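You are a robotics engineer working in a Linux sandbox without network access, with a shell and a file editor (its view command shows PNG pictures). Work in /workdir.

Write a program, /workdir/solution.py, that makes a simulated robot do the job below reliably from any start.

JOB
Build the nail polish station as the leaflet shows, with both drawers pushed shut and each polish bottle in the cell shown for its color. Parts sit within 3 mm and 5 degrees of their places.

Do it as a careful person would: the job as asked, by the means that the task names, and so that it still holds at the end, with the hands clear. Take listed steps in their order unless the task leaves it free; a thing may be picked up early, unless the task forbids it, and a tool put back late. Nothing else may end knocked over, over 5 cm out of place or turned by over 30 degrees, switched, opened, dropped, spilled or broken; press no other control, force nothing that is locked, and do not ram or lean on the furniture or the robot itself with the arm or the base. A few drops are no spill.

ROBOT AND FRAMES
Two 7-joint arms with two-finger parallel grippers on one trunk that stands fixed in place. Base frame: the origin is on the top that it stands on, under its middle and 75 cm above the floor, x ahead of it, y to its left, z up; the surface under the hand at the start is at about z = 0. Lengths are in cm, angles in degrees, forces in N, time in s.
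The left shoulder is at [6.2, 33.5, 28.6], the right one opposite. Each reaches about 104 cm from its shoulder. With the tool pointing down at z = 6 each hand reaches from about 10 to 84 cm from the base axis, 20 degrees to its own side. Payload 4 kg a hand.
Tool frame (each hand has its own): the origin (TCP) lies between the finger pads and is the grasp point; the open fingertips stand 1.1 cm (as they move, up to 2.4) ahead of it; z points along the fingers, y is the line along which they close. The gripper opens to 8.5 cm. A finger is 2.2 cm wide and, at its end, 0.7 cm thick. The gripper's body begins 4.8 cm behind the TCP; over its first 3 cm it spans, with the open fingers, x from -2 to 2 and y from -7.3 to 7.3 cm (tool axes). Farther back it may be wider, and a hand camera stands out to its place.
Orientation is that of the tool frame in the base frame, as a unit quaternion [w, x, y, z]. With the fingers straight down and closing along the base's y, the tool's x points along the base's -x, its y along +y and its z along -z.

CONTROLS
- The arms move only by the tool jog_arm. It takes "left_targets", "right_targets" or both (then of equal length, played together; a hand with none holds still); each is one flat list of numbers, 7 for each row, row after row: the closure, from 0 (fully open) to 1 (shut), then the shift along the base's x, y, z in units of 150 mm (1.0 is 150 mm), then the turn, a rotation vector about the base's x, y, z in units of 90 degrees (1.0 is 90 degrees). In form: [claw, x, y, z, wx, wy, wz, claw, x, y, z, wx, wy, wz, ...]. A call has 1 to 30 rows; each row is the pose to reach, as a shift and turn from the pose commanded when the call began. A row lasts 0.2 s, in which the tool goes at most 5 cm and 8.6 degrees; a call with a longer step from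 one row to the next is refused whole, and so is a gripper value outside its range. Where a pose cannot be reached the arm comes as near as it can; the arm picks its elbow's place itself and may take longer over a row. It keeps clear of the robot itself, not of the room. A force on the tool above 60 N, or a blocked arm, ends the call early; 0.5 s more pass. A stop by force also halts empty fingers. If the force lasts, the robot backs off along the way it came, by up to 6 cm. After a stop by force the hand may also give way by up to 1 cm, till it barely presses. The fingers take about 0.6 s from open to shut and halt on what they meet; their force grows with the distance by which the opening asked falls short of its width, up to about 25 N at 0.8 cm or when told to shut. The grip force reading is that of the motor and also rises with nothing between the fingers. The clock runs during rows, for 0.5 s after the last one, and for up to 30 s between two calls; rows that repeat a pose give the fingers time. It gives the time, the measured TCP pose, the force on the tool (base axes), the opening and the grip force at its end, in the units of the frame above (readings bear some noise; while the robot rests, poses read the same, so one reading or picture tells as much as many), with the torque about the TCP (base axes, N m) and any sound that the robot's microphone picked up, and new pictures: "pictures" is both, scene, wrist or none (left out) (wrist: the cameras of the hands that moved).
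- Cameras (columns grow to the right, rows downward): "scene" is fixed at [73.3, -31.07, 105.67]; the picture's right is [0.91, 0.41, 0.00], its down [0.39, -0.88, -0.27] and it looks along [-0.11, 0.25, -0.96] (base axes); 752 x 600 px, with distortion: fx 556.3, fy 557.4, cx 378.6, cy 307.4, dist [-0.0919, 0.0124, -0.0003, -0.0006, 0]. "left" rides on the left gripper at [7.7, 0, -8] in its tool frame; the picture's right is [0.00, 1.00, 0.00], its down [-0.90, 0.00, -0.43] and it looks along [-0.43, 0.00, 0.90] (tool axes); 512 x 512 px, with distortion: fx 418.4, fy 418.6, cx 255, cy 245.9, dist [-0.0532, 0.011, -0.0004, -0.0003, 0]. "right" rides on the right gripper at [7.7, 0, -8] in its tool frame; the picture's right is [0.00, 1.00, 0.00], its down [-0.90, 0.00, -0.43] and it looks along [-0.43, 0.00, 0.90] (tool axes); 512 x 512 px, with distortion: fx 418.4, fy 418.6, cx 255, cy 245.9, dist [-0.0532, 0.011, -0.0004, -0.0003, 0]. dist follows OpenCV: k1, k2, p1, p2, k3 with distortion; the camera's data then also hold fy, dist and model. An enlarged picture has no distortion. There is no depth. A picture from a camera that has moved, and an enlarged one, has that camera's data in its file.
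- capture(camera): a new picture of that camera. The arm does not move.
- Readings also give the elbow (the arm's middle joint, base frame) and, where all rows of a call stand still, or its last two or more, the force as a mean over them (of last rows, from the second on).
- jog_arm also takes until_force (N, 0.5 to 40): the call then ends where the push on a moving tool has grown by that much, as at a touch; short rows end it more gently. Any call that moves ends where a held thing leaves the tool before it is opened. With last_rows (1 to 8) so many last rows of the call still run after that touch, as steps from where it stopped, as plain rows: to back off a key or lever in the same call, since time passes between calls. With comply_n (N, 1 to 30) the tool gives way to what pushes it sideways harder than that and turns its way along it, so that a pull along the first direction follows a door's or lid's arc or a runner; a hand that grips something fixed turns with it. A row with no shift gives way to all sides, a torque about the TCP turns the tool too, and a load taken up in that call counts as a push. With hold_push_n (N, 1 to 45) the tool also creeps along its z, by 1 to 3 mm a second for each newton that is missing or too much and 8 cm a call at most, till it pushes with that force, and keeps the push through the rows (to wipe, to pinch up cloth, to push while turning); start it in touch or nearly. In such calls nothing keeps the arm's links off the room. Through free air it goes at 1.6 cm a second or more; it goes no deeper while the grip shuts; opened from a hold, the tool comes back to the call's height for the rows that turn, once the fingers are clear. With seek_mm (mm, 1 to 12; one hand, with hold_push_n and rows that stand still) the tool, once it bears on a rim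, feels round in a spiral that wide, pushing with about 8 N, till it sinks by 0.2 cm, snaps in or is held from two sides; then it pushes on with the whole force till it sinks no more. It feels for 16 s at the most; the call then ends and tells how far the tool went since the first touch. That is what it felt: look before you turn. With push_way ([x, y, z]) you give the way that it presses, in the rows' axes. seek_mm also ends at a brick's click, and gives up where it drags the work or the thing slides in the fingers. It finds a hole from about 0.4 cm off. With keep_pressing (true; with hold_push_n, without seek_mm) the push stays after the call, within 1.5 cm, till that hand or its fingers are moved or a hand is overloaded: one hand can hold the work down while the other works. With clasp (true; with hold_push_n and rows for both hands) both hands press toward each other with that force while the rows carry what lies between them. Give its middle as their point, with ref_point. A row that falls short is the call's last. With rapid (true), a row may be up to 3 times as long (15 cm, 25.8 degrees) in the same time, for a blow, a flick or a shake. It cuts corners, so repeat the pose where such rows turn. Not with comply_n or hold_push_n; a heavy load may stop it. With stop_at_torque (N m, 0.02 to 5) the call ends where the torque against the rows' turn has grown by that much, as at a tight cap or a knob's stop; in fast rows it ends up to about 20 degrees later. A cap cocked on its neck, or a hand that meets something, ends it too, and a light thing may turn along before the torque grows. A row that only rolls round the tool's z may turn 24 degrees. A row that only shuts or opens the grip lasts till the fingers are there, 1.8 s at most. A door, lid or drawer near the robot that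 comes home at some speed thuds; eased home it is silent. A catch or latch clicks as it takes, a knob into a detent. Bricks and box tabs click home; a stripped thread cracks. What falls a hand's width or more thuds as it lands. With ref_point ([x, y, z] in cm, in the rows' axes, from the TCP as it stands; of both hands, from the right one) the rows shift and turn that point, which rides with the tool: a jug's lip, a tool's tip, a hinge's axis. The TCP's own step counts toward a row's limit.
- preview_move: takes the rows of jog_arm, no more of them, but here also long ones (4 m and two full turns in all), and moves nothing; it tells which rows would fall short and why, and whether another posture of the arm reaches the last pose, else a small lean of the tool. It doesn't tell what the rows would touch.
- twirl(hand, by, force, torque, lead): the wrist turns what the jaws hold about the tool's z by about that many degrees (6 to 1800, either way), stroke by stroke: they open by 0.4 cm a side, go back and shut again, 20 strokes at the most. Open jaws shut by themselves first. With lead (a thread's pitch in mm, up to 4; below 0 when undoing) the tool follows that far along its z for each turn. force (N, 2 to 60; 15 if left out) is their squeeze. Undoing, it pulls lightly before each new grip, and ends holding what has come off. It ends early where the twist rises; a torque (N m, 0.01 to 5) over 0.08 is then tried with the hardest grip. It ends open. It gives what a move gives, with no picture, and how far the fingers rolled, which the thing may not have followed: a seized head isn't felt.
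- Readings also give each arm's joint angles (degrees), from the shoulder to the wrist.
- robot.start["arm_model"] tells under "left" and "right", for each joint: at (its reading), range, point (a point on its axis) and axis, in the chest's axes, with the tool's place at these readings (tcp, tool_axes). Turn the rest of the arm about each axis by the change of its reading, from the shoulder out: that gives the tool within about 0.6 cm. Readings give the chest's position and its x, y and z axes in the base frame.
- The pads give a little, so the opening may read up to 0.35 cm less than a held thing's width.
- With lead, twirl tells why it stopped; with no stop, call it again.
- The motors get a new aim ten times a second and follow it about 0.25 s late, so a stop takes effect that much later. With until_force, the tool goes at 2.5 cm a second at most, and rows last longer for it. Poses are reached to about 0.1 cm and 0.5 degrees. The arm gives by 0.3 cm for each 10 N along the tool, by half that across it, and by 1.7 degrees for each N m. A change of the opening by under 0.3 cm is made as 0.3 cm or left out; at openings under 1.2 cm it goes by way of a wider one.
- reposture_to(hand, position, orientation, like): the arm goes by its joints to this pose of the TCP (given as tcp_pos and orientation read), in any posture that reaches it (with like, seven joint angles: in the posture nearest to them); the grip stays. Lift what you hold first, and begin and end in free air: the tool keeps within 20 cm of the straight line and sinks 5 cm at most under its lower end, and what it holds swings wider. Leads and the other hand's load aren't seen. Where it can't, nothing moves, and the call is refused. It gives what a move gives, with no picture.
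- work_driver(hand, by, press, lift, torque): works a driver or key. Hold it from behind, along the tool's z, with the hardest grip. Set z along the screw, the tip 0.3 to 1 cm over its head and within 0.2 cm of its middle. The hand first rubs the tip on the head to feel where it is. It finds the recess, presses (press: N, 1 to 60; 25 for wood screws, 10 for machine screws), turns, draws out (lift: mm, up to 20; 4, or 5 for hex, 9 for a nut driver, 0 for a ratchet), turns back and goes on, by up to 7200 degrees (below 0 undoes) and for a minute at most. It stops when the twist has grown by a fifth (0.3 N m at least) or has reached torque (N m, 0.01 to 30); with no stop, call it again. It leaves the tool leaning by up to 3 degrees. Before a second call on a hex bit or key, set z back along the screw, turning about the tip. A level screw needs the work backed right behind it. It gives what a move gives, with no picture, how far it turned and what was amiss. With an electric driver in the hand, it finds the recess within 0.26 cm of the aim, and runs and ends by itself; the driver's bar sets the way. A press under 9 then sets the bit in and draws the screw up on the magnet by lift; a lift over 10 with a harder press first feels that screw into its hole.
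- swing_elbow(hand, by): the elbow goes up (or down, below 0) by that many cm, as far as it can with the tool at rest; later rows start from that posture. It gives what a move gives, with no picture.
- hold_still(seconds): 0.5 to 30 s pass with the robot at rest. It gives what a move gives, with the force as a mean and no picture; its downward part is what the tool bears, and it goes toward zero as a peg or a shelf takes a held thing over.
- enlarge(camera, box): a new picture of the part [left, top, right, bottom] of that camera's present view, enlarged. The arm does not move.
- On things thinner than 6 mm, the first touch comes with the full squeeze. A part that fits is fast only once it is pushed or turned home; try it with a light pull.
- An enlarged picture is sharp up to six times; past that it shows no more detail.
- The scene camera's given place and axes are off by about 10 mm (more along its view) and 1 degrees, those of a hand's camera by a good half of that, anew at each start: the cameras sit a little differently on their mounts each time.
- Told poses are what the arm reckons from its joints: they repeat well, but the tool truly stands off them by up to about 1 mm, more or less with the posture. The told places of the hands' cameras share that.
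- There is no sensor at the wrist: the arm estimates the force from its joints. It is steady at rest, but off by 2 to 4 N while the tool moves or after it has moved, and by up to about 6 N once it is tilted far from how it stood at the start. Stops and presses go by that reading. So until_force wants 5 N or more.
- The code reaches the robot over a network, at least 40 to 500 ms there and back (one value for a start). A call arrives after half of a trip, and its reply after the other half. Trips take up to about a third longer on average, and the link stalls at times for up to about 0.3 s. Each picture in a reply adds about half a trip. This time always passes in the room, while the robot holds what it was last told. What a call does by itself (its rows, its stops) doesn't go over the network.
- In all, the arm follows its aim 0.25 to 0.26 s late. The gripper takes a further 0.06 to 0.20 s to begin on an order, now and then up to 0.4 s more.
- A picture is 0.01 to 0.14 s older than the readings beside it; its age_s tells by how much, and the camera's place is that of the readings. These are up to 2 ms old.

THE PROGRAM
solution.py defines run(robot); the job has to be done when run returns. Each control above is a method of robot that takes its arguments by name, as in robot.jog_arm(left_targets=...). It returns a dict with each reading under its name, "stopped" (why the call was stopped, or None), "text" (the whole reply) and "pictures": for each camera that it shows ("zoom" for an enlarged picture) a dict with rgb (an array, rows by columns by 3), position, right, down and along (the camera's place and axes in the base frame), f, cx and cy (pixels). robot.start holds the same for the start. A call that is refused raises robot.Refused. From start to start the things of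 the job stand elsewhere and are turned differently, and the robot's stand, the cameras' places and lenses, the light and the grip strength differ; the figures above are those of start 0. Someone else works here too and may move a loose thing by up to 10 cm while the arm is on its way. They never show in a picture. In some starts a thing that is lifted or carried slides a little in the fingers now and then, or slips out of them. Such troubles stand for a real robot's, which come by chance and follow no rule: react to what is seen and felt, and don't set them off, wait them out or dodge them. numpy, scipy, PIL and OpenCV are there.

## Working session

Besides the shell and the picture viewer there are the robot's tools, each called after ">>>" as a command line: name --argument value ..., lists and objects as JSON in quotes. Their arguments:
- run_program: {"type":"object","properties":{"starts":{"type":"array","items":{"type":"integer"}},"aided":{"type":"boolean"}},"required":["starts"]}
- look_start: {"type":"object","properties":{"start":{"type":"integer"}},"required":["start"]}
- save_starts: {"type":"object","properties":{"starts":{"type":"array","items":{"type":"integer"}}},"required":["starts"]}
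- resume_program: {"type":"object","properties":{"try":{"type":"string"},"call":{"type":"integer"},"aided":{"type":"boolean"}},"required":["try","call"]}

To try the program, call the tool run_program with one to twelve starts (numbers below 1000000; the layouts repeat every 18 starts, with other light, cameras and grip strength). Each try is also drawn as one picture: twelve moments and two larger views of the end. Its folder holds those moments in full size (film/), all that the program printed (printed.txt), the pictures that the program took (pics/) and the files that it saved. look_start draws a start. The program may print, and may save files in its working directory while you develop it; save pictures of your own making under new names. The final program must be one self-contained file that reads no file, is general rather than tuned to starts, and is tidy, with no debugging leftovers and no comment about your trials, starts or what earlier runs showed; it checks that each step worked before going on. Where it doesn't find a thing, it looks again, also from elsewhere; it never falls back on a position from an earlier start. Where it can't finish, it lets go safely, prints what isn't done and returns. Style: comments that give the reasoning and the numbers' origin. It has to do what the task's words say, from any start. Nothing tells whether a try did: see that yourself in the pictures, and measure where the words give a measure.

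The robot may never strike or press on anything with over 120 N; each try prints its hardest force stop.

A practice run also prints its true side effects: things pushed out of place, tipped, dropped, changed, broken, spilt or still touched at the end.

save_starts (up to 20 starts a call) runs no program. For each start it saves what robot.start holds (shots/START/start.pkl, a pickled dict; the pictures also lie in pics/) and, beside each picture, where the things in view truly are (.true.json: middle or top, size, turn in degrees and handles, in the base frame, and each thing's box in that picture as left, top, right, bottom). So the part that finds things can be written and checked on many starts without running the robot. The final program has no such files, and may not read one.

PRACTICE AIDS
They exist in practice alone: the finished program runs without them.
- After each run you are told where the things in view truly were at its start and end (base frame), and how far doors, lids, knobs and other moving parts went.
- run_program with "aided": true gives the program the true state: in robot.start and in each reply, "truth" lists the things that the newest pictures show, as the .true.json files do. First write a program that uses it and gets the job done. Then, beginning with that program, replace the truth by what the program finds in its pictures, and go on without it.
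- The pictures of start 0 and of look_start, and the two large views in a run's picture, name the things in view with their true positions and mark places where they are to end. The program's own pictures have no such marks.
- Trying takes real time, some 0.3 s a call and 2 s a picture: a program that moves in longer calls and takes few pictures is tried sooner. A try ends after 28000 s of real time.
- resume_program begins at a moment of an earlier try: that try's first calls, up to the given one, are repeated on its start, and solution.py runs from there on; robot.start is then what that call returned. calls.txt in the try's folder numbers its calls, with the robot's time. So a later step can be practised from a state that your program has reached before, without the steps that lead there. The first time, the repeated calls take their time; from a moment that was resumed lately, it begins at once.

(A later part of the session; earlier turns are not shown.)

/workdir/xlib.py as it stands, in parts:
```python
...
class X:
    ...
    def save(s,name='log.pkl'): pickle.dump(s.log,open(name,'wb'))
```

>>> run_program --starts '[5012,5013,5014,5015,5016,5017,5018,5019,5020,5021,5022,5023]'

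```text
start 5012: the program ran to its end; ended at 1265 s after 669 calls; force stops 0; side effects: none; picture: runs/057_start5012/film.png
truly, at the start (base frame, cm): station base middle [47.3, -4.5, 0.9], turned -37.0 degrees; short panel middle [51.8, -43.0, 3.1], turned 90.0 degrees; short panel middle [51.8, -35.0, 3.1], turned 90.0 degrees; short panel middle [51.8, -27.0, 3.1], turned 90.0 degrees; long panel middle [43.5, -33.0, 3.1], turned 90.0 degrees; bamboo tray middle [36.3, 30.6, 2.8], turned -90.0 degrees; small drawer middle [51.4, 16.6, 2.7], turned 89.0 degrees; small drawer middle [51.5, 28.6, 2.7], turned 89.0 degrees; long divider middle [39.5, -33.0, 1.9], turned 90.0 degrees; short divider middle [51.8, -39.0, 1.9], turned 90.0 degrees; short divider middle [51.8, -31.0, 1.9], turned 90.0 degrees; short divider middle [51.8, -23.0, 1.9], turned 90.0 degrees; polish bottle middle [61.2, -30.0, 4.8], turned 90.0 degrees; polish bottle middle [61.4, 31.4, 4.4], turned 89.0 degrees; polish bottle middle [49.6, 39.4, 3.6], turned -178.0 degrees; polish bottle middle [48.9, -52.5, 1.7], turned -180.0 degrees
truly, at the end (base frame, cm): station base middle [47.3, -4.5, 0.9], turned -37.0 degrees; short panel middle [54.5, -9.6, 3.5], turned 143.0 degrees; bamboo tray middle [47.9, -3.9, 7.8], turned -37.0 degrees; small drawer middle [50.6, -7.4, 3.7], turned -37.0 degrees; small drawer middle [43.5, -2.2, 3.7], turned -37.0 degrees; long divider middle [47.3, -4.7, 8.3], turned 143.0 degrees; short divider middle [50.7, -7.3, 8.3], turned 143.0 degrees; short divider middle [47.3, -4.7, 8.3], turned 143.0 degrees; short divider middle [43.9, -2.2, 8.3], turned 144.0 degrees; polish bottle middle [41.0, -2.7, 10.4], turned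 99.0 degrees; polish bottle middle [44.4, -5.2, 10.4], turned 37.0 degrees; polish bottle middle [47.7, -7.6, 10.4], turned 175.0 degrees; polish bottle middle [51.2, -10.2, 10.4], turned 72.0 degrees; polish bottle middle [43.5, 0.7, 10.4], turned 82.0 degrees; polish bottle middle [46.9, -1.8, 10.4], turned -177.0 degrees; polish bottle middle [50.2, -4.3, 10.4], turned 109.0 degrees

start 5013: the program ran to its end; ended at 1270 s after 687 calls; force stops 0; side effects: none; picture: runs/057_start5013/film.png
truly, at the start (base frame, cm): station base middle [59.7, -4.0, 0.9], turned -145.0 degrees; short panel middle [81.2, -29.1, 3.1], turned 135.0 degrees; short panel middle [75.5, -23.5, 3.1], turned 135.0 degrees; short panel middle [69.9, -17.8, 3.1], turned 135.0 degrees; long panel middle [68.2, -27.9, 3.1], turned 135.0 degrees; bamboo tray middle [20.3, 10.8, 2.8], turned 137.0 degrees; small drawer middle [40.1, 12.3, 2.7], turned 56.0 degrees; small drawer middle [30.3, 22.0, 2.7], turned 134.0 degrees; long divider middle [65.4, -30.8, 1.9], turned 135.0 degrees; short divider middle [78.3, -26.3, 1.9], turned 135.0 degrees; short divider middle [72.7, -20.6, 1.9], turned 135.0 degrees; short divider middle [67.0, -15.0, 1.9], turned 135.0 degrees; polish bottle middle [80.7, -12.0, 4.8], turned 127.0 degrees; polish bottle middle [35.2, 31.0, 4.4], turned 134.0 degrees; polish bottle middle [43.9, 25.9, 4.4], turned -140.0 degrees; polish bottle middle [90.1, -22.6, 4.8], turned -168.0 degrees
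truly, at the end (base frame, cm): station base middle [59.7, -4.0, 0.9], turned -145.0 degrees; short panel middle [52.6, -9.1, 3.5], turned -145.0 degrees; short panel middle [67.1, 0.9, 3.5], turned 35.0 degrees; short panel middle [59.9, -4.1, 3.5], turned -145.0 degrees; bamboo tray middle [60.3, -4.5, 7.8], turned -145.0 degrees; small drawer middle [63.1, -1.1, 3.7], turned -145.0 degrees; small drawer middle [55.9, -6.1, 3.7], turned -145.0 degrees; long divider middle [59.7, -3.7, 8.3], turned -146.0 degrees; short divider middle [56.2, -6.1, 8.3], turned -146.0 degrees; short divider middle [59.7, -3.7, 8.3], turned -146.0 degrees; short divider middle [63.2, -1.3, 8.3], turned -146.0 degrees; polish bottle middle [63.8, 1.6, 10.4], turned 132.0 degrees; polish bottle middle [60.3, -0.8, 10.4], turned 109.0 degrees; polish bottle middle [56.8, -3.3, 10.4], turned -121.0 degrees; polish bottle middle [53.3, -5.5, 10.4], turned 166.0 degrees; polish bottle middle [66.1, -1.8, 10.4], turned -113.0 degrees
the long divider: no grip on the long divider suits both where it is and where it goes

start 5014: the program ran to its end; ended at 1450 s after 700 calls; force stops 0; side effects: none; picture: runs/057_start5014/film.png
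truly, at the start (base frame, cm): station base middle [53.8, -3.7, 0.9], turned 150.0 degrees; short panel middle [81.2, -29.1, 3.1], turned 135.0 degrees; short panel middle [75.5, -23.5, 3.1], turned 135.0 degrees; short panel middle [69.9, -17.8, 3.1], turned 135.0 degrees; long panel middle [68.2, -27.9, 3.1], turned 135.0 degrees; bamboo tray middle [19.4, 5.6, 2.8], turned -131.0 degrees; small drawer middle [44.9, 21.5, 2.7], turned 143.0 degrees; small drawer middle [30.3, 21.8, 2.7], turned 135.0 degrees; long divider middle [65.4, -30.8, 1.9], turned 135.0 degrees; short divider middle [78.3, -26.3, 1.9], turned 135.0 degrees; short divider middle [72.7, -20.6, 1.9], turned 135.0 degrees; short divider middle [67.0, -15.0, 1.9], turned 135.0 degrees; polish bottle middle [78.6, -13.3, 4.8], turned 135.0 degrees; polish bottle middle [16.4, 27.1, 1.7], turned -135.0 degrees; polish bottle middle [28.7, 33.8, 3.6], turned 99.0 degrees; polish bottle middle [87.1, -21.8, 4.8], turned 135.0 degrees
truly, at the end (base frame, cm): station base middle [53.8, -3.8, 0.9], turned 150.0 degrees; short panel middle [46.1, 0.5, 3.5], turned 150.0 degrees; short panel middle [61.4, -8.3, 3.5], turned 150.0 degrees; short panel middle [53.8, -3.9, 3.5], turned 150.0 degrees; bamboo tray middle [53.5, -4.4, 7.8], turned 150.0 degrees; small drawer middle [57.8, -5.6, 3.7], turned 150.0 degrees; small drawer middle [50.2, -1.2, 3.7], turned 150.0 degrees; long divider middle [54.1, -3.5, 8.3], turned 150.0 degrees; short divider middle [50.4, -1.4, 8.3], turned 150.0 degrees; short divider middle [54.0, -3.5, 8.3], turned 150.0 degrees; short divider middle [57.8, -5.6, 8.3], turned 150.0 degrees; polish bottle middle [60.6, -4.9, 10.4], turned 165.0 degrees; polish bottle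 middle [56.9, -2.8, 10.4], turned 117.0 degrees; polish bottle middle [53.3, -0.6, 10.4], turned -6.0 degrees; polish bottle middle [49.7, 1.5, 10.4], turned 60.0 degrees; polish bottle middle [58.5, -8.6, 10.4], turned 105.0 degrees
the second drawer: no grip on the drawer suits both where it is and where it goes
the orange bottle: no grip on the orange bottle suits both where it is and where it goes

start 5015: the program ran to its end; ended at 1293 s after 674 calls; force stops 0; side effects: none; picture: runs/057_start5015/film.png
truly, at the start (base frame, cm): station base middle [44.7, 3.3, 0.9], turned -13.0 degrees; short panel middle [74.1, -22.1, 3.1], turned 135.0 degrees; short panel middle [68.4, -16.4, 3.1], turned 135.0 degrees; short panel middle [62.8, -10.7, 3.1], turned 135.0 degrees; long panel middle [61.2, -20.9, 3.1], turned 135.0 degrees; bamboo tray middle [17.8, 15.0, 2.8], turned 135.0 degrees; small drawer middle [31.6, 20.3, 2.7], turned 135.0 degrees; small drawer middle [23.1, 28.8, 2.7], turned 135.0 degrees; long divider middle [58.3, -23.7, 1.9], turned 135.0 degrees; short divider middle [71.3, -19.2, 1.9], turned 135.0 degrees; short divider middle [65.6, -13.6, 1.9], turned 135.0 degrees; short divider middle [60.0, -7.9, 1.9], turned 135.0 degrees; polish bottle middle [71.6, -6.2, 4.8], turned 135.0 degrees; polish bottle middle [27.9, 37.8, 4.4], turned 135.0 degrees; polish bottle middle [22.6, 42.7, 3.6], turned -109.0 degrees; polish bottle middle [82.5, -20.3, 3.6], turned -79.0 degrees
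truly, at the end (base frame, cm): station base middle [45.2, 5.0, 0.9], turned -12.0 degrees; short panel middle [53.9, 3.3, 3.5], turned 168.0 degrees; bamboo tray middle [45.4, 5.7, 7.8], turned -12.0 degrees; small drawer middle [49.4, 3.6, 3.7], turned -12.0 degrees; small drawer middle [40.8, 5.4, 3.7], turned -12.0 degrees; long divider middle [45.2, 4.8, 8.3], turned 168.0 degrees; short divider middle [49.4, 3.9, 8.3], turned 168.0 degrees; short divider middle [45.2, 4.8, 8.3], turned 168.0 degrees; short divider middle [41.1, 5.6, 8.3], turned 168.0 degrees; polish bottle middle [38.7, 4.1, 10.4], turned -162.0 degrees; polish bottle middle [42.8, 3.2, 10.4], turned 63.0 degrees; polish bottle middle [46.9, 2.3, 10.4], turned 160.0 degrees; polish bottle middle [51.0, 1.5, 10.4], turned 26.0 degrees; polish bottle middle [39.5, 8.2, 10.4], turned 45.0 degrees; polish bottle middle [43.6, 7.3, 10.4], turned 138.0 degrees; polish bottle middle [47.7, 6.4, 10.4], turned 138.0 degrees

start 5016: the program ran to its end; ended at 1921 s after 986 calls; force stops 0; side effects: none; picture: runs/057_start5016/film.png
truly, at the start (base frame, cm): station base middle [52.5, -6.0, 0.9], turned -117.0 degrees; short panel middle [81.2, -29.1, 3.1], turned 135.0 degrees; short panel middle [75.5, -23.5, 3.1], turned 135.0 degrees; short panel middle [69.9, -17.8, 3.1], turned 135.0 degrees; long panel middle [68.2, -27.9, 3.1], turned 135.0 degrees; bamboo tray middle [24.2, 7.9, 2.8], turned 136.0 degrees; small drawer middle [37.9, 13.5, 2.7], turned 136.0 degrees; small drawer middle [29.2, 21.8, 2.7], turned 136.0 degrees; long divider middle [65.4, -30.8, 1.9], turned 135.0 degrees; short divider middle [78.3, -26.3, 1.9], turned 135.0 degrees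; short divider middle [72.7, -20.6, 1.9], turned 135.0 degrees; short divider middle [67.0, -15.0, 1.9], turned 135.0 degrees; polish bottle middle [78.6, -13.3, 4.8], turned 135.0 degrees; polish bottle middle [35.1, 31.1, 4.4], turned 100.0 degrees; polish bottle middle [42.5, 24.2, 4.4], turned 14.0 degrees; polish bottle middle [92.6, -27.0, 3.6], turned 171.0 degrees
truly, at the end (base frame, cm): station base middle [52.5, -6.0, 0.9], turned -117.0 degrees; short panel middle [56.6, 1.8, 3.5], turned 63.0 degrees; short panel middle [48.7, -13.9, 3.5], turned 63.0 degrees; short panel middle [52.7, -6.0, 3.5], turned 63.0 degrees; bamboo tray middle [53.2, -6.2, 7.8], turned -117.0 degrees; small drawer middle [54.1, -1.8, 3.7], turned -117.0 degrees; small drawer middle [50.2, -9.7, 3.7], turned -117.0 degrees; long divider middle [52.3, -5.7, 8.3], turned 63.0 degrees; short divider middle [50.4, -9.5, 8.3], turned -117.0 degrees; short divider middle [52.3, -5.8, 8.3], turned -117.0 degrees; short divider middle [54.3, -2.0, 8.3], turned 63.0 degrees; polish bottle middle [53.3, 0.9, 10.4], turned 123.0 degrees; polish bottle middle [51.4, -3.0, 10.4], turned 57.0 degrees; polish bottle middle [49.5, -6.7, 10.4], turned 17.0 degrees; polish bottle middle [47.6, -10.4, 10.4], turned -170.0 degrees; polish bottle middle [57.0, -1.1, 10.4], turned -164.0 degrees
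the left panel: the right arm was stopped: stopped in row 6 (right hand): the held thing left the tool; the commanded pose is now the measured one
the left panel: no grip on the short panel suits both where it is and where it goes
the right panel: no grip on the short panel suits both where it is and where it goes
the right panel: no grip on the short panel suits both where it is and where it goes
the right panel: no grip on the short panel suits both where it is and where it goes
the right panel: no grip on the short panel suits both where it is and where it goes
the right panel: no grip on the short panel suits both where it is and where it goes
the right divider: the short divider does not go in
the right divider: no grip on the short divider suits both where it is and where it goes
the teal bottle: no grip on the teal bottle suits both where it is and where it goes

start 5017: the program ran to its end; ended at 1374 s after 705 calls; force stops 0; side effects: none; picture: runs/057_start5017/film.png
truly, at the start (base frame, cm): station base middle [46.0, -5.4, 0.9], turned -24.0 degrees; short panel middle [51.8, -43.0, 3.1], turned 90.0 degrees; short panel middle [51.8, -35.0, 3.1], turned 90.0 degrees; short panel middle [51.8, -27.0, 3.1], turned 90.0 degrees; long panel middle [43.5, -33.0, 3.1], turned 90.0 degrees; bamboo tray middle [32.0, 29.3, 2.8], turned -177.0 degrees; small drawer middle [51.7, 17.0, 2.7], turned 90.0 degrees; small drawer middle [49.3, 33.5, 2.7], turned -91.0 degrees; long divider middle [39.5, -33.0, 1.9], turned 90.0 degrees; short divider middle [51.8, -39.0, 1.9], turned 90.0 degrees; short divider middle [51.8, -31.0, 1.9], turned 90.0 degrees; short divider middle [51.8, -23.0, 1.9], turned 90.0 degrees; polish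 bottle middle [61.2, -30.0, 4.8], turned 90.0 degrees; polish bottle middle [61.9, 40.6, 1.7], turned 1.0 degrees; polish bottle middle [63.1, 17.4, 4.4], turned 147.0 degrees; polish bottle middle [51.3, -52.5, 1.7], turned -1.0 degrees
truly, at the end (base frame, cm): station base middle [54.1, -1.4, 0.9], turned -15.0 degrees; short panel middle [62.6, -3.5, 3.5], turned 165.0 degrees; bamboo tray middle [54.2, -0.6, 7.8], turned -15.0 degrees; small drawer middle [58.1, -2.9, 3.7], turned -15.0 degrees; small drawer middle [49.7, -0.6, 3.7], turned -16.0 degrees; long divider middle [54.0, -1.6, 8.3], turned 165.0 degrees; short divider middle [58.1, -2.7, 8.3], turned 165.0 degrees; short divider middle [54.0, -1.6, 8.3], turned 164.0 degrees; short divider middle [49.9, -0.5, 8.3], turned 165.0 degrees; polish bottle middle [47.3, -1.9, 10.4], turned 105.0 degrees; polish bottle middle [51.4, -3.1, 10.4], turned -86.0 degrees; polish bottle middle [55.5, -4.2, 10.4], turned 146.0 degrees; polish bottle middle [59.6, -5.3, 10.4], turned -105.0 degrees; polish bottle middle [48.4, 2.1, 10.4], turned 84.0 degrees; polish bottle middle [52.5, 1.0, 10.4], turned 105.0 degrees; polish bottle middle [56.6, -0.2, 10.4], turned 123.0 degrees

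start 5018: the program ran to its end; ended at 1534 s after 730 calls; force stops 0; side effects: none; picture: runs/057_start5018/film.png
truly, at the start (base frame, cm): station base middle [54.8, -6.7, 0.9], turned 23.0 degrees; short panel middle [51.8, -43.0, 3.1], turned 90.0 degrees; short panel middle [51.8, -35.0, 3.1], turned 90.0 degrees; short panel middle [51.8, -27.0, 3.1], turned 90.0 degrees; long panel middle [43.5, -33.0, 3.1], turned 90.0 degrees; bamboo tray middle [31.1, 30.6, 2.8], turned -18.0 degrees; small drawer middle [50.2, 18.2, 2.7], turned 93.0 degrees; small drawer middle [49.5, 30.2, 2.7], turned 93.0 degrees; long divider middle [39.5, -33.0, 1.9], turned 90.0 degrees; short divider middle [51.8, -39.0, 1.9], turned 90.0 degrees; short divider middle [51.8, -31.0, 1.9], turned 90.0 degrees; short divider middle [51.8, -23.0, 1.9], turned 90.0 degrees; polish bottle middle [61.2, -30.0, 4.8], turned 90.0 degrees; polish bottle middle [59.1, 33.7, 4.4], turned 93.0 degrees; polish bottle middle [62.3, 21.2, 4.4], turned 127.0 degrees; polish bottle middle [61.2, -42.0, 4.8], turned 90.0 degrees
truly, at the end (base frame, cm): station base middle [52.7, -1.8, 0.9], turned 13.0 degrees; bamboo tray middle [52.7, -1.1, 7.8], turned 13.0 degrees; small drawer middle [57.1, -1.3, 3.7], turned 13.0 degrees; small drawer middle [48.5, -3.2, 3.7], turned 13.0 degrees; long divider middle [52.9, -2.1, 8.3], turned -167.0 degrees; short divider middle [57.1, -1.1, 8.3], turned -167.0 degrees; short divider middle [52.9, -2.1, 8.3], turned -167.0 degrees; short divider middle [48.8, -3.0, 8.3], turned -167.0 degrees; polish bottle middle [47.1, -5.5, 10.4], turned 103.0 degrees; polish bottle middle [51.3, -4.6, 10.4], turned 1.0 degrees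; polish bottle middle [55.4, -3.7, 10.4], turned 80.0 degrees; polish bottle middle [59.5, -2.7, 10.4], turned 88.0 degrees; polish bottle middle [46.3, -1.4, 10.4], turned 32.0 degrees; polish bottle middle [50.4, -0.5, 10.4], turned 178.0 degrees; polish bottle middle [54.5, 0.4, 10.4], turned -67.0 degrees; polish bottle middle [58.6, 1.5, 10.4], turned 148.0 degrees
the purple bottle: no grip on the purple bottle suits both where it is and where it goes
the purple bottle: no grip on the purple bottle suits both where it is and where it goes

start 5019: the program ran to its end; ended at 1442 s after 687 calls; force stops 0; side effects: none; picture: runs/057_start5019/film.png
truly, at the start (base frame, cm): station base middle [57.8, 0.8, 0.9], turned 70.0 degrees; short panel middle [81.2, -29.1, 3.1], turned 135.0 degrees; short panel middle [75.5, -23.5, 3.1], turned 135.0 degrees; short panel middle [69.9, -17.8, 3.1], turned 135.0 degrees; long panel middle [68.2, -27.9, 3.1], turned 135.0 degrees; bamboo tray middle [18.5, 9.8, 2.8], turned 145.0 degrees; small drawer middle [37.9, 16.4, 2.7], turned -39.0 degrees; small drawer middle [30.3, 22.2, 2.7], turned 140.0 degrees; long divider middle [65.4, -30.8, 1.9], turned 135.0 degrees; short divider middle [78.3, -26.3, 1.9], turned 135.0 degrees; short divider middle [72.7, -20.6, 1.9], turned 135.0 degrees; short divider middle [67.0, -15.0, 1.9], turned 135.0 degrees; polish bottle middle [85.4, -16.0, 4.8], turned 58.0 degrees; polish bottle middle [24.7, 35.4, 1.7], turned -126.0 degrees; polish bottle middle [43.5, 24.0, 4.4], turned 140.0 degrees; polish bottle middle [87.1, -21.8, 4.8], turned 135.0 degrees
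truly, at the end (base frame, cm): station base middle [54.7, 1.9, 0.9], turned 79.0 degrees; bamboo tray middle [54.1, 2.1, 7.8], turned 79.0 degrees; small drawer middle [56.0, 6.1, 3.7], turned 79.0 degrees; small drawer middle [54.3, -2.5, 3.7], turned 79.0 degrees; long divider middle [55.1, 1.9, 8.3], turned 79.0 degrees; short divider middle [55.9, 6.1, 8.3], turned 79.0 degrees; short divider middle [55.1, 2.0, 8.3], turned 79.0 degrees; short divider middle [54.3, -2.2, 8.3], turned 79.0 degrees; polish bottle middle [55.9, -4.6, 10.4], turned 65.0 degrees; polish bottle middle [56.8, -0.5, 10.4], turned -157.0 degrees; polish bottle middle [57.5, 3.6, 10.4], turned 159.0 degrees; polish bottle middle [58.4, 7.9, 10.4], turned -176.0 degrees; polish bottle middle [51.8, -3.9, 10.4], turned 54.0 degrees; polish bottle middle [52.6, 0.3, 10.4], turned 169.0 degrees; polish bottle middle [53.3, 4.5, 10.4], turned -49.0 degrees; polish bottle middle [54.1, 8.6, 10.4], turned -25.0 degrees
the orange bottle: no grip on the orange bottle suits both where it is and where it goes

start 5020: the program ran to its end; ended at 1544 s after 813 calls; force stops 0; side effects: none; picture: runs/057_start5020/film.png
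truly, at the start (base frame, cm): station base middle [54.7, -2.4, 0.9], turned -18.0 degrees; short panel middle [81.2, -29.1, 3.1], turned 135.0 degrees; short panel middle [75.5, -23.5, 3.1], turned 135.0 degrees; short panel middle [69.9, -17.8, 3.1], turned 135.0 degrees; long panel middle [68.2, -27.9, 3.1], turned 135.0 degrees; bamboo tray middle [18.4, 6.8, 2.8], turned 44.0 degrees; small drawer middle [38.7, 13.2, 2.7], turned 135.0 degrees; small drawer middle [30.2, 21.7, 2.7], turned 135.0 degrees; long divider middle [65.4, -30.8, 1.9], turned 135.0 degrees; short divider middle [78.3, -26.3, 1.9], turned 135.0 degrees; short divider middle [72.7, -20.6, 1.9], turned 135.0 degrees; short divider middle [67.0, -15.0, 1.9], turned 135.0 degrees; polish bottle middle [78.6, -13.3, 4.8], turned 135.0 degrees; polish bottle middle [29.6, 39.5, 1.7], turned -130.0 degrees; polish bottle middle [43.5, 22.3, 4.4], turned 135.0 degrees; polish bottle middle [88.0, -35.2, 1.7], turned -137.0 degrees
truly, at the end (base frame, cm): station base middle [53.8, -0.3, 0.9], turned -18.0 degrees; long panel middle [55.6, 5.0, 3.5], turned 162.0 degrees; bamboo tray middle [54.1, 0.4, 7.8], turned -18.0 degrees; small drawer middle [57.8, -2.1, 3.7], turned -18.0 degrees; long divider middle [53.8, -0.5, 8.3], turned 162.0 degrees; short divider middle [57.9, -1.8, 8.3], turned 162.0 degrees; short divider middle [53.9, -0.5, 8.3], turned 162.0 degrees; short divider middle [49.8, 0.8, 8.3], turned 162.0 degrees; polish bottle middle [47.2, -0.5, 10.4], turned -168.0 degrees; polish bottle middle [51.2, -1.9, 10.4], turned 128.0 degrees; polish bottle middle [55.2, -3.2, 10.4], turned 132.0 degrees; polish bottle middle [59.2, -4.5, 10.4], turned 16.0 degrees; polish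 bottle middle [48.4, 3.4, 10.4], turned 147.0 degrees; polish bottle middle [52.5, 2.1, 10.4], turned 131.0 degrees; polish bottle middle [56.5, 0.9, 10.4], turned 64.0 degrees; polish bottle middle [60.5, -0.4, 10.4], turned 150.0 degrees
the long panel: the right arm was stopped: stopped in row 5 (right hand): the held thing left the tool; the commanded pose is now the measured one
the long panel: the right arm was stopped: stopped in row 6 (right hand): the held thing left the tool; the commanded pose is now the measured one
the blue bottle: the right arm was stopped: stopped in row 5 (right hand): the held thing left the tool; the commanded pose is now the measured one
the orange bottle: no grip on the orange bottle suits both where it is and where it goes
the green bottle: no grip on the green bottle suits both where it is and where it goes

start 5021: the program ran to its end; ended at 1412 s after 751 calls; force stops 0; side effects: none; picture: runs/057_start5021/film.png
truly, at the start (base frame, cm): station base middle [49.5, -2.6, 0.9], turned 20.0 degrees; short panel middle [51.8, -43.0, 3.1], turned 90.0 degrees; short panel middle [51.8, -35.0, 3.1], turned 90.0 degrees; short panel middle [51.8, -27.0, 3.1], turned 90.0 degrees; long panel middle [43.5, -33.0, 3.1], turned 90.0 degrees; bamboo tray middle [38.2, 23.0, 2.8], turned 90.0 degrees; small drawer middle [51.7, 17.0, 2.7], turned 90.0 degrees; small drawer middle [52.3, 36.7, 2.6], turned 22.0 degrees; long divider middle [39.5, -33.0, 1.9], turned 90.0 degrees; short divider middle [51.8, -39.0, 1.9], turned 90.0 degrees; short divider middle [51.8, -31.0, 1.9], turned 90.0 degrees; short divider middle [51.8, -23.0, 1.9], turned 90.0 degrees; polish bottle middle [61.2, -30.0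, 4.8], turned 90.0 degrees; polish bottle middle [61.5, 32.0, 4.4], turned 90.0 degrees; polish bottle middle [61.5, 20.0, 4.4], turned 90.0 degrees; polish bottle middle [43.2, -45.1, 4.8], turned 36.0 degrees
truly, at the end (base frame, cm): station base middle [49.1, -1.4, 0.9], turned 19.0 degrees; short panel middle [57.4, 1.7, 3.5], turned -161.0 degrees; bamboo tray middle [49.0, -0.6, 7.8], turned 19.0 degrees; small drawer middle [45.2, -3.2, 3.7], turned 19.0 degrees; small drawer middle [53.4, -0.3, 3.7], turned 19.0 degrees; long divider middle [49.3, -1.5, 8.3], turned -161.0 degrees; short divider middle [53.4, -0.1, 8.3], turned -161.0 degrees; short divider middle [49.4, -1.5, 8.3], turned -161.0 degrees; short divider middle [45.4, -3.0, 8.3], turned -161.0 degrees; polish bottle middle [44.1, -5.6, 10.4], turned 154.0 degrees; polish bottle middle [48.1, -4.2, 10.4], turned 32.0 degrees; polish bottle middle [52.0, -2.9, 10.4], turned 79.0 degrees; polish bottle middle [56.1, -1.5, 10.4], turned 85.0 degrees; polish bottle middle [42.7, -1.7, 10.4], turned 78.0 degrees; polish bottle middle [46.7, -0.2, 10.4], turned -119.0 degrees; polish bottle middle [50.6, 1.1, 10.4], turned 64.0 degrees
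the second drawer: no grip on the drawer suits both where it is and where it goes
the teal bottle: the left arm was stopped: stopped in row 5 (left hand): the held thing left the tool; the commanded pose is now the measured one

start 5022: the program ran to its end; ended at 1455 s after 708 calls; force stops 0; side effects: none; picture: runs/057_start5022/film.png
truly, at the start (base frame, cm): station base middle [51.5, -2.4, 0.9], turned -82.0 degrees; short panel middle [51.8, -43.0, 3.1], turned 90.0 degrees; short panel middle [51.8, -35.0, 3.1], turned 90.0 degrees; short panel middle [51.8, -27.0, 3.1], turned 90.0 degrees; long panel middle [43.5, -33.0, 3.1], turned 90.0 degrees; bamboo tray middle [38.2, 23.0, 2.8], turned 90.0 degrees; small drawer middle [51.7, 17.0, 2.7], turned 90.0 degrees; small drawer middle [53.0, 36.7, 2.6], turned 6.0 degrees; long divider middle [39.5, -33.0, 1.9], turned 90.0 degrees; short divider middle [51.8, -39.0, 1.9], turned 90.0 degrees; short divider middle [51.8, -31.0, 1.9], turned 90.0 degrees; short divider middle [51.8, -23.0, 1.9], turned 90.0 degrees; polish bottle middle [61.1, -27.3, 4.8], turned -125.0 degrees; polish bottle middle [61.5, 32.0, 4.4], turned 90.0 degrees; polish bottle middle [61.5, 20.0, 4.4], turned 90.0 degrees; polish bottle middle [52.8, -49.7, 3.6], turned -80.0 degrees
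truly, at the end (base frame, cm): station base middle [51.5, -2.4, 0.9], turned -82.0 degrees; short panel middle [50.4, 6.4, 3.5], turned 98.0 degrees; long panel middle [57.0, -1.5, 3.5], turned 98.0 degrees; bamboo tray middle [52.3, -2.2, 7.8], turned -82.0 degrees; long divider middle [51.3, -2.3, 8.3], turned 98.0 degrees; short divider middle [51.9, -6.5, 8.3], turned 98.0 degrees; short divider middle [51.3, -2.3, 8.3], turned 99.0 degrees; short divider middle [50.7, 1.9, 8.3], turned 98.0 degrees; polish bottle middle [48.3, 3.7, 10.4], turned -56.0 degrees; polish bottle middle [48.9, -0.6, 10.4], turned 53.0 degrees; polish bottle middle [49.6, -4.7, 10.4], turned 54.0 degrees; polish bottle middle [50.1, -8.9, 10.4], turned -12.0 degrees; polish bottle middle [52.4, 4.3, 10.4], turned 54.0 degrees; polish bottle middle [53.1, 0.1, 10.4], turned -96.0 degrees; polish bottle middle [53.7, -4.0, 10.4], turned 83.0 degrees; polish bottle middle [54.3, -8.2, 10.4], turned 140.0 degrees
the blue bottle: no grip on the blue bottle suits both where it is and where it goes

start 5023: the program ran to its end; ended at 1563 s after 760 calls; force stops 0; side effects: none; picture: runs/057_start5023/film.png
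truly, at the start (base frame, cm): station base middle [48.9, -4.7, 0.9], turned 70.0 degrees; short panel middle [81.2, -29.1, 3.1], turned 135.0 degrees; short panel middle [75.5, -23.5, 3.1], turned 135.0 degrees; short panel middle [69.9, -17.8, 3.1], turned 135.0 degrees; long panel middle [68.2, -27.9, 3.1], turned 135.0 degrees; bamboo tray middle [24.7, 8.1, 2.8], turned 137.0 degrees; small drawer middle [38.4, 13.9, 2.7], turned 137.0 degrees; small drawer middle [29.6, 22.1, 2.7], turned 137.0 degrees; long divider middle [65.4, -30.8, 1.9], turned 135.0 degrees; short divider middle [78.3, -26.3, 1.9], turned 135.0 degrees; short divider middle [72.7, -20.6, 1.9], turned 135.0 degrees; short divider middle [67.0, -15.0, 1.9], turned 135.0 degrees; polish bottle middle [78.6, -13.3, 4.8], turned 135.0 degrees; polish bottle middle [36.4, 32.6, 4.4], turned -125.0 degrees; polish bottle middle [46.2, 20.0, 4.4], turned -32.0 degrees; polish bottle middle [81.4, -35.0, 3.6], turned 139.0 degrees
truly, at the end (base frame, cm): station base middle [47.6, -4.3, 0.9], turned 70.0 degrees; bamboo tray middle [47.0, -4.0, 7.8], turned 70.0 degrees; small drawer middle [46.5, -8.6, 3.7], turned 70.0 degrees; small drawer middle [49.5, -0.3, 3.7], turned 70.0 degrees; long divider middle [48.0, -4.3, 8.3], turned 70.0 degrees; short divider middle [49.5, -0.3, 8.3], turned -110.0 degrees; short divider middle [47.9, -4.3, 8.3], turned 70.0 degrees; short divider middle [46.5, -8.3, 8.3], turned 70.0 degrees; polish bottle middle [47.8, -10.9, 10.4], turned 115.0 degrees; polish bottle middle [49.2, -7.0, 10.4], turned -100.0 degrees; polish bottle middle [50.7, -3.1, 10.4], turned -23.0 degrees; polish bottle middle [52.2, 0.9, 10.4], turned 119.0 degrees; polish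 bottle middle [43.8, -9.5, 10.4], turned 58.0 degrees; polish bottle middle [45.4, -5.5, 10.4], turned -77.0 degrees; polish bottle middle [46.8, -1.6, 10.4], turned 6.0 degrees; polish bottle middle [48.2, 2.4, 10.4], turned 175.0 degrees
the left divider: the right arm was stopped: stopped in row 6 (right hand): the held thing left the tool; the commanded pose is now the measured one
the teal bottle: no grip on the teal bottle suits both where it is and where it goes
the purple bottle: no grip on the purple bottle suits both where it is and where it goes
the orange bottle: the left arm was stopped: stopped in row 5 (left hand): the held thing left the tool; the commanded pose is now the measured one
the green bottle: the right arm was stopped: stopped in row 5 (right hand): the held thing left the tool; the commanded pose is now the measured one
```

```bash
cd /workdir && ls runs/057_start5016 runs/057_start5016/film; python3 -c "
from PIL import Image
print(Image.open('runs/057_start5016/film.png').size)
import glob
for f in sorted(glob.glob('runs/057_start5016/film/*')): 
    try: print(f, Image.open(f).size)
    except Exception as e: print(f)
"; cat runs/057_start5016/printed.txt
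```

```text
runs/057_start5016:
calls.txt
film
film.png
pics
printed.txt
solution.py

runs/057_start5016/film:
00_0s.png
01_95s.png
02_178s.png
03_388s.png
04_578s.png
05_776s.png
06_916s.png
07_1144s.png
08_1418s.png
09_1620s.png
10_1782s.png
11_1921s.png
(1280, 1000)
runs/057_start5016/film/00_0s.png (640, 400)
runs/057_start5016/film/01_95s.png (640, 400)
runs/057_start5016/film/02_178s.png (640, 400)
runs/057_start5016/film/03_388s.png (640, 400)
runs/057_start5016/film/04_578s.png (640, 400)
runs/057_start5016/film/05_776s.png (640, 400)
runs/057_start5016/film/06_916s.png (640, 400)
runs/057_start5016/film/07_1144s.png (640, 400)
runs/057_start5016/film/08_1418s.png (640, 400)
runs/057_start5016/film/09_1620s.png (640, 400)
runs/057_start5016/film/10_1782s.png (640, 400)
runs/057_start5016/film/11_1921s.png (640, 400)
the left panel: the right arm was stopped: stopped in row 6 (right hand): the held thing left the tool; the commanded pose is now the measured one
the left panel: no grip on the short panel suits both where it is and where it goes
the right panel: no grip on the short panel suits both where it is and where it goes
the right panel: no grip on the short panel suits both where it is and where it goes
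the right panel: no grip on the short panel suits both where it is and where it goes
the right panel: no grip on the short panel suits both where it is and where it goes
the right panel: no grip on the short panel suits both where it is and where it goes
the right divider: the short divider does not go in
the right divider: no grip on the short divider suits both where it is and where it goes
the teal bottle: no grip on the teal bottle suits both where it is and where it goes
```

View /workdir/runs/057_start5016/film.png

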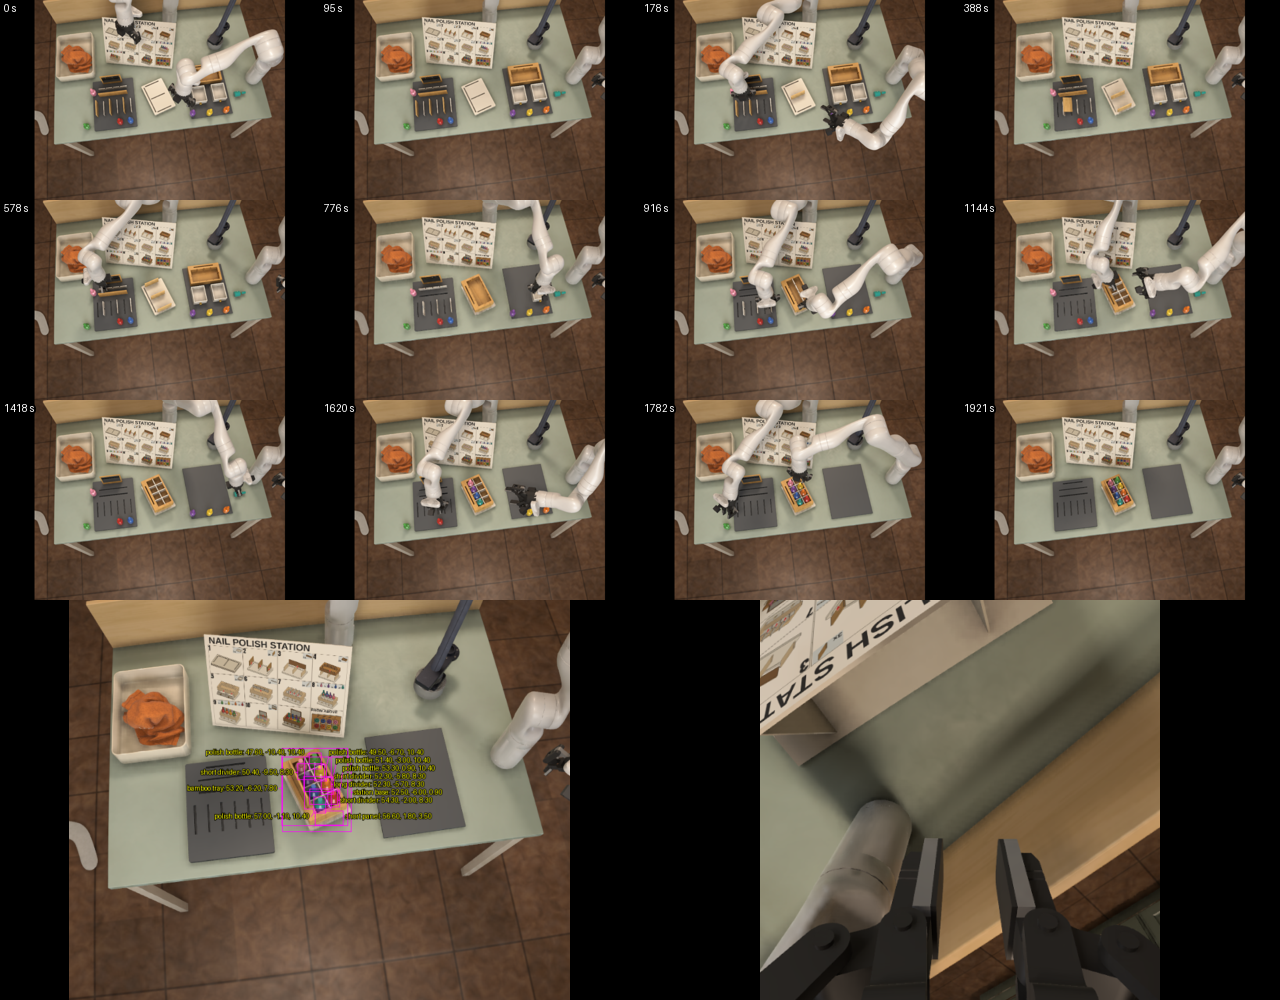

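```bash
cd /workdir && for s in 5012 5016 5020; do ls runs/057_start$s/pics | grep png | tail -5 | tr '\n' ' '; echo; tail -4 runs/057_start$s/calls.txt | cut -c1-160; done; sed -n '/def check_all/,/^    def /p' solution.py | head -60; grep -n "Not done" solution.py
```

```text
705_right.png 706_zoom.png 711_zoom.png 712_zoom.png 715_right.png 
666 1247.7 s reposture_to
667 1249.3 s jog_arm
668 1249.5 s capture
669 1264.8 s reposture_to
989_zoom.png 992_right.png 993_zoom.png 996_scene.png 997_right.png 
982 1910.6 s reposture_to
983 1910.7 s capture
984 1918.1 s reposture_to
985 1921.1 s reposture_to
851_right.png 852_zoom.png 856_zoom.png 857_zoom.png 861_right.png 
809 1530.7 s reposture_to
810 1532.1 s jog_arm
811 1532.2 s capture
812 1544.0 s reposture_to
2773:            print('Not done:', ', '.join(what for what, _ in undone))
```

```bash
cd /workdir && sed -n 2735,2928p solution.py
```

```text
        self.locate(self.base)
        parts = [thing for thing in self.things if self.in_station(thing)]
        points = apply(self.base.pose, box_points(STATION.boxes, 4))
        views = [self.close_up(None, points)]

        def in_front(eye):
            return unit(self.base.middle - eye) @ self.base.pose[:3, 1]

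        for hand in sorted(self.hands, key=lambda hand: hand.side * self.base.pose[1, 1]):
            busy = [self.body(self.other(hand))]
            if self.go_and_see(hand, self.viewpoints(hand, points, (35, 50), (34, 40), busy, in_front, parts)):
                views.insert(0, self.picture(hand))
                break
        self.fit_anchor(views, self.base)
        for drawer in self.drawers if len(views) > 1 else ():       # from above, the tray may hide the knobs
            # White on white, its front tells little; but a drawer that has come out takes its knob along.
            outs = np.arange(0, 8, 0.25)
            shares = np.array([brass(views[0], drawer.pose @ shift(0, -out)).mean() for out in outs])
            if shares[0] < shares.max() - 0.2:
                drawer.seat = drawer.seat @ shift(0, -outs[shares.argmax()] - 0.5)
                raise Trouble('a drawer has come out again')
        for bottle in self.bottles.values():
            shares = [share for share in (self.colour_share(view, bottle) for view in views) if not np.isnan(share)]
            if max(shares, default=1) < 0.3:
                bottle.lose()
                raise Trouble(f'the {bottle.name} is not in its cell')
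        self.inspected = True

    def finish(self):
        """Leave nothing in the fingers and the hands clear, and tell what isn't done."""
        for hand in self.hands:
            try:
                if hand.held:
                    self.lay_down(hand)
                self.park(hand)
            except Trouble as trouble:
                print(trouble)
        if undone := self.undone():
            print('Not done:', ', '.join(what for what, _ in undone))

    def clear_round_base(self):
        """Move away the bottles that the finished station would shield from the hands."""
        fixed = [thing for thing in self.things if thing.shape in (RACK, MAT, LEAFLET, BASKET, MIRROR)]
        for bottle in self.bottles.values():
            if (box_distance(bottle.middle, self.base.pose, BASE.boxes) < 12
                    and not any(self.holds(bottle, fixed + [Thing('station', STATION, self.base.pose)]))):
                self.put_aside(bottle)
        self.cleared = True

    def drag_base(self, panel):
        """If something stands where the drawers have to go in, drag the base by a panel to where nothing does."""
        def meets(pose, boxes, thing, margin):
            points = apply(thing.pose, box_points(thing.shape.boxes, 2))
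            return box_distance(points, pose, boxes).min() < margin

        start, near = self.base.pose, [thing for thing in self.standing(self.base, panel)
                                       if np.linalg.norm(thing.middle - self.base.middle) < thing.radius + 35]
        stay = [thing for thing in near if thing not in self.plates[:4] and thing.shape not in (TRAY, DRAWER)]
        options = []
        for move in moves(x=(12, 2), y=(12, 2), rz=(30, 10)):
            distance, angle = apart(np.eye(4), move)
            # The pads are too narrow to turn the base on the spot, but it turns readily while it slides.
            if angle <= 3 * distance:
                options.append((distance + angle / 5, start @ move))
        least, way = np.inf, None
        for effort, pose in sorted(options, key=lambda option: option[0]):
            if effort >= least:
                break
            # Moving a bottle away counts as much as a short drag.
            cost = effort + sum(3 if thing.shape is BOTTLE else np.inf
                                for thing in stay if meets(pose, LANES, thing, 0.2))
            if cost < least and effort < 1:
                least = cost
            elif cost < least and self.within_table(pose[:3, 3]) > 8:
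                poses = between(start, pose, 2)
                if (not any(meets(step, BASE.boxes, thing, 1.0) for step in poses[1:] for thing in near)
                        and self.plan_drag(panel, poses @ panel.seat)):
                    least, way = cost, poses @ panel.seat
        if way is None:
            self.dragged = True
            return
        seat = panel.seat
        plan = self.grasp(panel, None, way, self.plan_drag)
        self.watch(plan, panel, way)
        stopped = plan.hand.line(way[-1] @ plan.grip.tool, 0.6, until_force=25)     # it slides at 10 to 20 N
        self.let_go(plan.hand, plan.grip.opening)
        self.base.pose = levelled(panel.pose @ inverse(seat), 0)
        self.verify(plan.hand, panel, self.base, seat)
        if stopped:
            raise Trouble('the base met something as it was dragged')
        self.dragged = True

    def plan_drag(self, panel, way):
        """The best Plan to take a panel where it stands, and lead it along the way. None if there is none."""
        # Held right down at the base, the panel isn't levered out of its slot.
        grips = plate_grips(panel.shape, (0, -1.5, 1.5), 3.7)
        if apart(panel.pose, way[0])[0] > 1:
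            raise Trouble('the base has moved')
        tools = np.array([[backed(way[0] @ grip.tool, HOVER), *(way @ grip.tool), backed(way[-1] @ grip.tool, RETREAT)]
                          for grip in grips])
        found = self.best_run(tools, grips[0].opening, self.standing(panel), np.array([grip.cost for grip in grips]))
        return found and Plan(found[0], grips[found[1]], panel.pose, 0, found[2], found[2], 0.0)

    def next_drawer(self):
        """Put in whichever drawer is easiest, into whichever opening is free, and push it shut."""
        seated = [drawer for drawer in self.drawers if drawer.holder]
        if all(map(is_shut, seated)):
            seats = [seat for seat in DRAWER_SEATS if all(drawer.seat[0, 3] * seat[0, 3] < 0 for drawer in seated)]
            drawers = [drawer for drawer in self.drawers if self.hand_with(drawer)] or \
                      [drawer for drawer in self.drawers if not drawer.holder]

            def cost(pair):
                plan = self.plan(pair[0], self.base.pose @ drawer_way(pair[1]))
                return plan.cost if plan else np.inf
            self.slide_in(*min(itertools.product(drawers, seats), key=cost))
        self.push_shut(next(drawer for drawer in self.drawers if drawer.holder and not is_shut(drawer)))

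    def slide_in(self, drawer, seat):
        """Set a drawer into its opening, far enough for it to rest there."""
        plan, way = self.bring(drawer, self.base, drawer_way(seat))
        hand, (_, before, within) = plan.hand, way
        self.carry(hand, raised(self.base.pose @ before, 0.5))
        for attempt, aside in enumerate((0, 0, 0.15, -0.15, 0.3, -0.3)):      # the opening leaves 0.1 a side
            self.measure(hand, self.base, [self.third_view(plan, self.base, way)] if attempt == 1 else [])
            # Aimed a hair low, its back edge is sure to lie on the base.
            aim, out = shift(aside, 0, -0.08), None
            self.carry(hand, self.base.pose @ aim @ before)
            try:
                out = self.feel_in(hand, seat, aim @ drawn_out(seat, 8.3))      # 1.3 cm in between the panels
                if out > -8.9:
                    out = self.feel_in(hand, seat, aim @ within)
            finally:
                if out is None or out < -7:     # it must not stay half under the tray
                    self.carry(hand, raised(self.base.pose @ before, 0.3), 0.5)
            if out >= -7:
                self.let_go(hand, hand.grip.opening)
                return drawer.sit_in(self.base, seat @ shift(0, out))
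        raise Trouble('the drawer does not go in')

    def feel_in(self, hand, seat, goal):
        """Slide the held drawer toward a pose in the base, till it meets something. Returns its y from the seat."""
        way = inverse(self.base.pose) @ hand.tool @ hand.in_hand
        hand.nudge(self.base.pose[:3, 1] * (goal[1, 3] - way[1, 3]), 0.3, until_force=TOUCH)
        self.measure(hand, self.base)
        return (inverse(self.base.pose @ seat) @ hand.held.pose)[1, 3]

    def push_shut(self, drawer):
        """Push on a drawer's knob with the edge of the shut fingers."""
        seat = min(DRAWER_SEATS, key=lambda seat: apart(seat, drawer.seat)[0])
        out = (inverse(seat) @ drawer.seat)[1, 3]

        def tool(y, z, lean, flip):
            """The fingers' edge at the knob of a drawer that is y from shut."""
            edge = seat @ shift(0, y - 6.5, z + 1.5) @ turn('z', -90) @ turn('y', lean) @ shift(1.1)
            return backed(edge @ turn('z', flip) @ DOWN, fingertip(0))

        # The hand is wider than the fingers, so it leans out to keep off the tray. Where the drawer
        # opens away from the robot, reach may be short: then it begins leaning in, and rights itself.
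        leans = [(first, last, flip) for first, last in ((10, 10), (20, 20), (30, 30), (-5, 10), (-15, 10))
                 for flip in (0, 180)]
        runs = np.array([[tool(out - 1.2, 7, first, flip), tool(out - 1.2, 0, first, flip),
                          tool(out / 2 - 0.4, 0, (first + last) / 2, flip), tool(0.35, 0, last, flip)]
                         for first, last, flip in leans])
        found = self.best_run(self.base.pose @ runs, 0.0, self.standing(drawer),
                              np.array([(last - first) / 10 for first, last, _ in leans]))
        if not found:
            raise Trouble('no hand can get at the knob of the drawer')
        hand, index, _ = found
        (above, behind, _, shut), (_, *push) = runs[index], leans[index]
        hand.set_gap(0)
        self.travel(hand, self.base.pose @ above)
        self.move(hand, self.base.pose @ behind, 1.5)
        # Aimed well past shut, the push ends by touch. Much more force than that would shove the station.
        stopped = hand.line(self.base.pose @ shift(0, 0.5) @ shut, 0.5, until_force=TOUCH)
        reached = hand.tool @ inverse(tool(0, 0, *push)) @ seat     # the drawer is at least this far in
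        self.move(hand, shift(*self.base.pose[:3, :3] @ (0, -1.5, 3)) @ hand.tool, 1.5)
        hand.set_gap(FULL_GAP)
        drawer.seat = seat.copy()
        views = self.both_views(hand, [self.base])
        self.fit_anchor(views, self.base)
        # Measured against the station as it stands now, since a drawer that jams takes the station along.
        out = (inverse(self.base.pose @ seat) @ reached)[1, 3]
        if out < -0.45 or not stopped and max(brass(view, self.base.pose @ seat).mean() for view in views) < 0.2:
            drawer.seat = seat @ shift(0, min(out, 0) - 1)
            raise Trouble('the drawer is not shut yet')
        drawer.seat = seat


def run(robot):
    builder = Builder(robot)
    try:
        builder.build()
    finally:
        builder.finish()
```

```bash
cd /workdir && mkdir -p v && python3 - <<'E'
from PIL import Image, ImageDraw
import glob
W=426
sheet=Image.new('RGB',(W*4,W*3))
for i,s in enumerate(range(5012,5024)):
    fs=sorted(glob.glob(f'runs/057_start{s}/pics/*.png'),key=lambda f:int(f.split('/')[-1].split('_')[0]))
    f=[f for f in fs if f.endswith('right.png') or f.endswith('left.png')][-1]
    im=Image.open(f).convert('RGB').resize((W,W))
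    ImageDraw.Draw(im).text((4,4),f'{s} {f.split("/")[-1]}',fill=(255,255,0))
    sheet.paste(im,(i%4*W,i//4*W))
sheet.save('v/ends57.jpg',quality=88)
E
```

```text
(no output)
```

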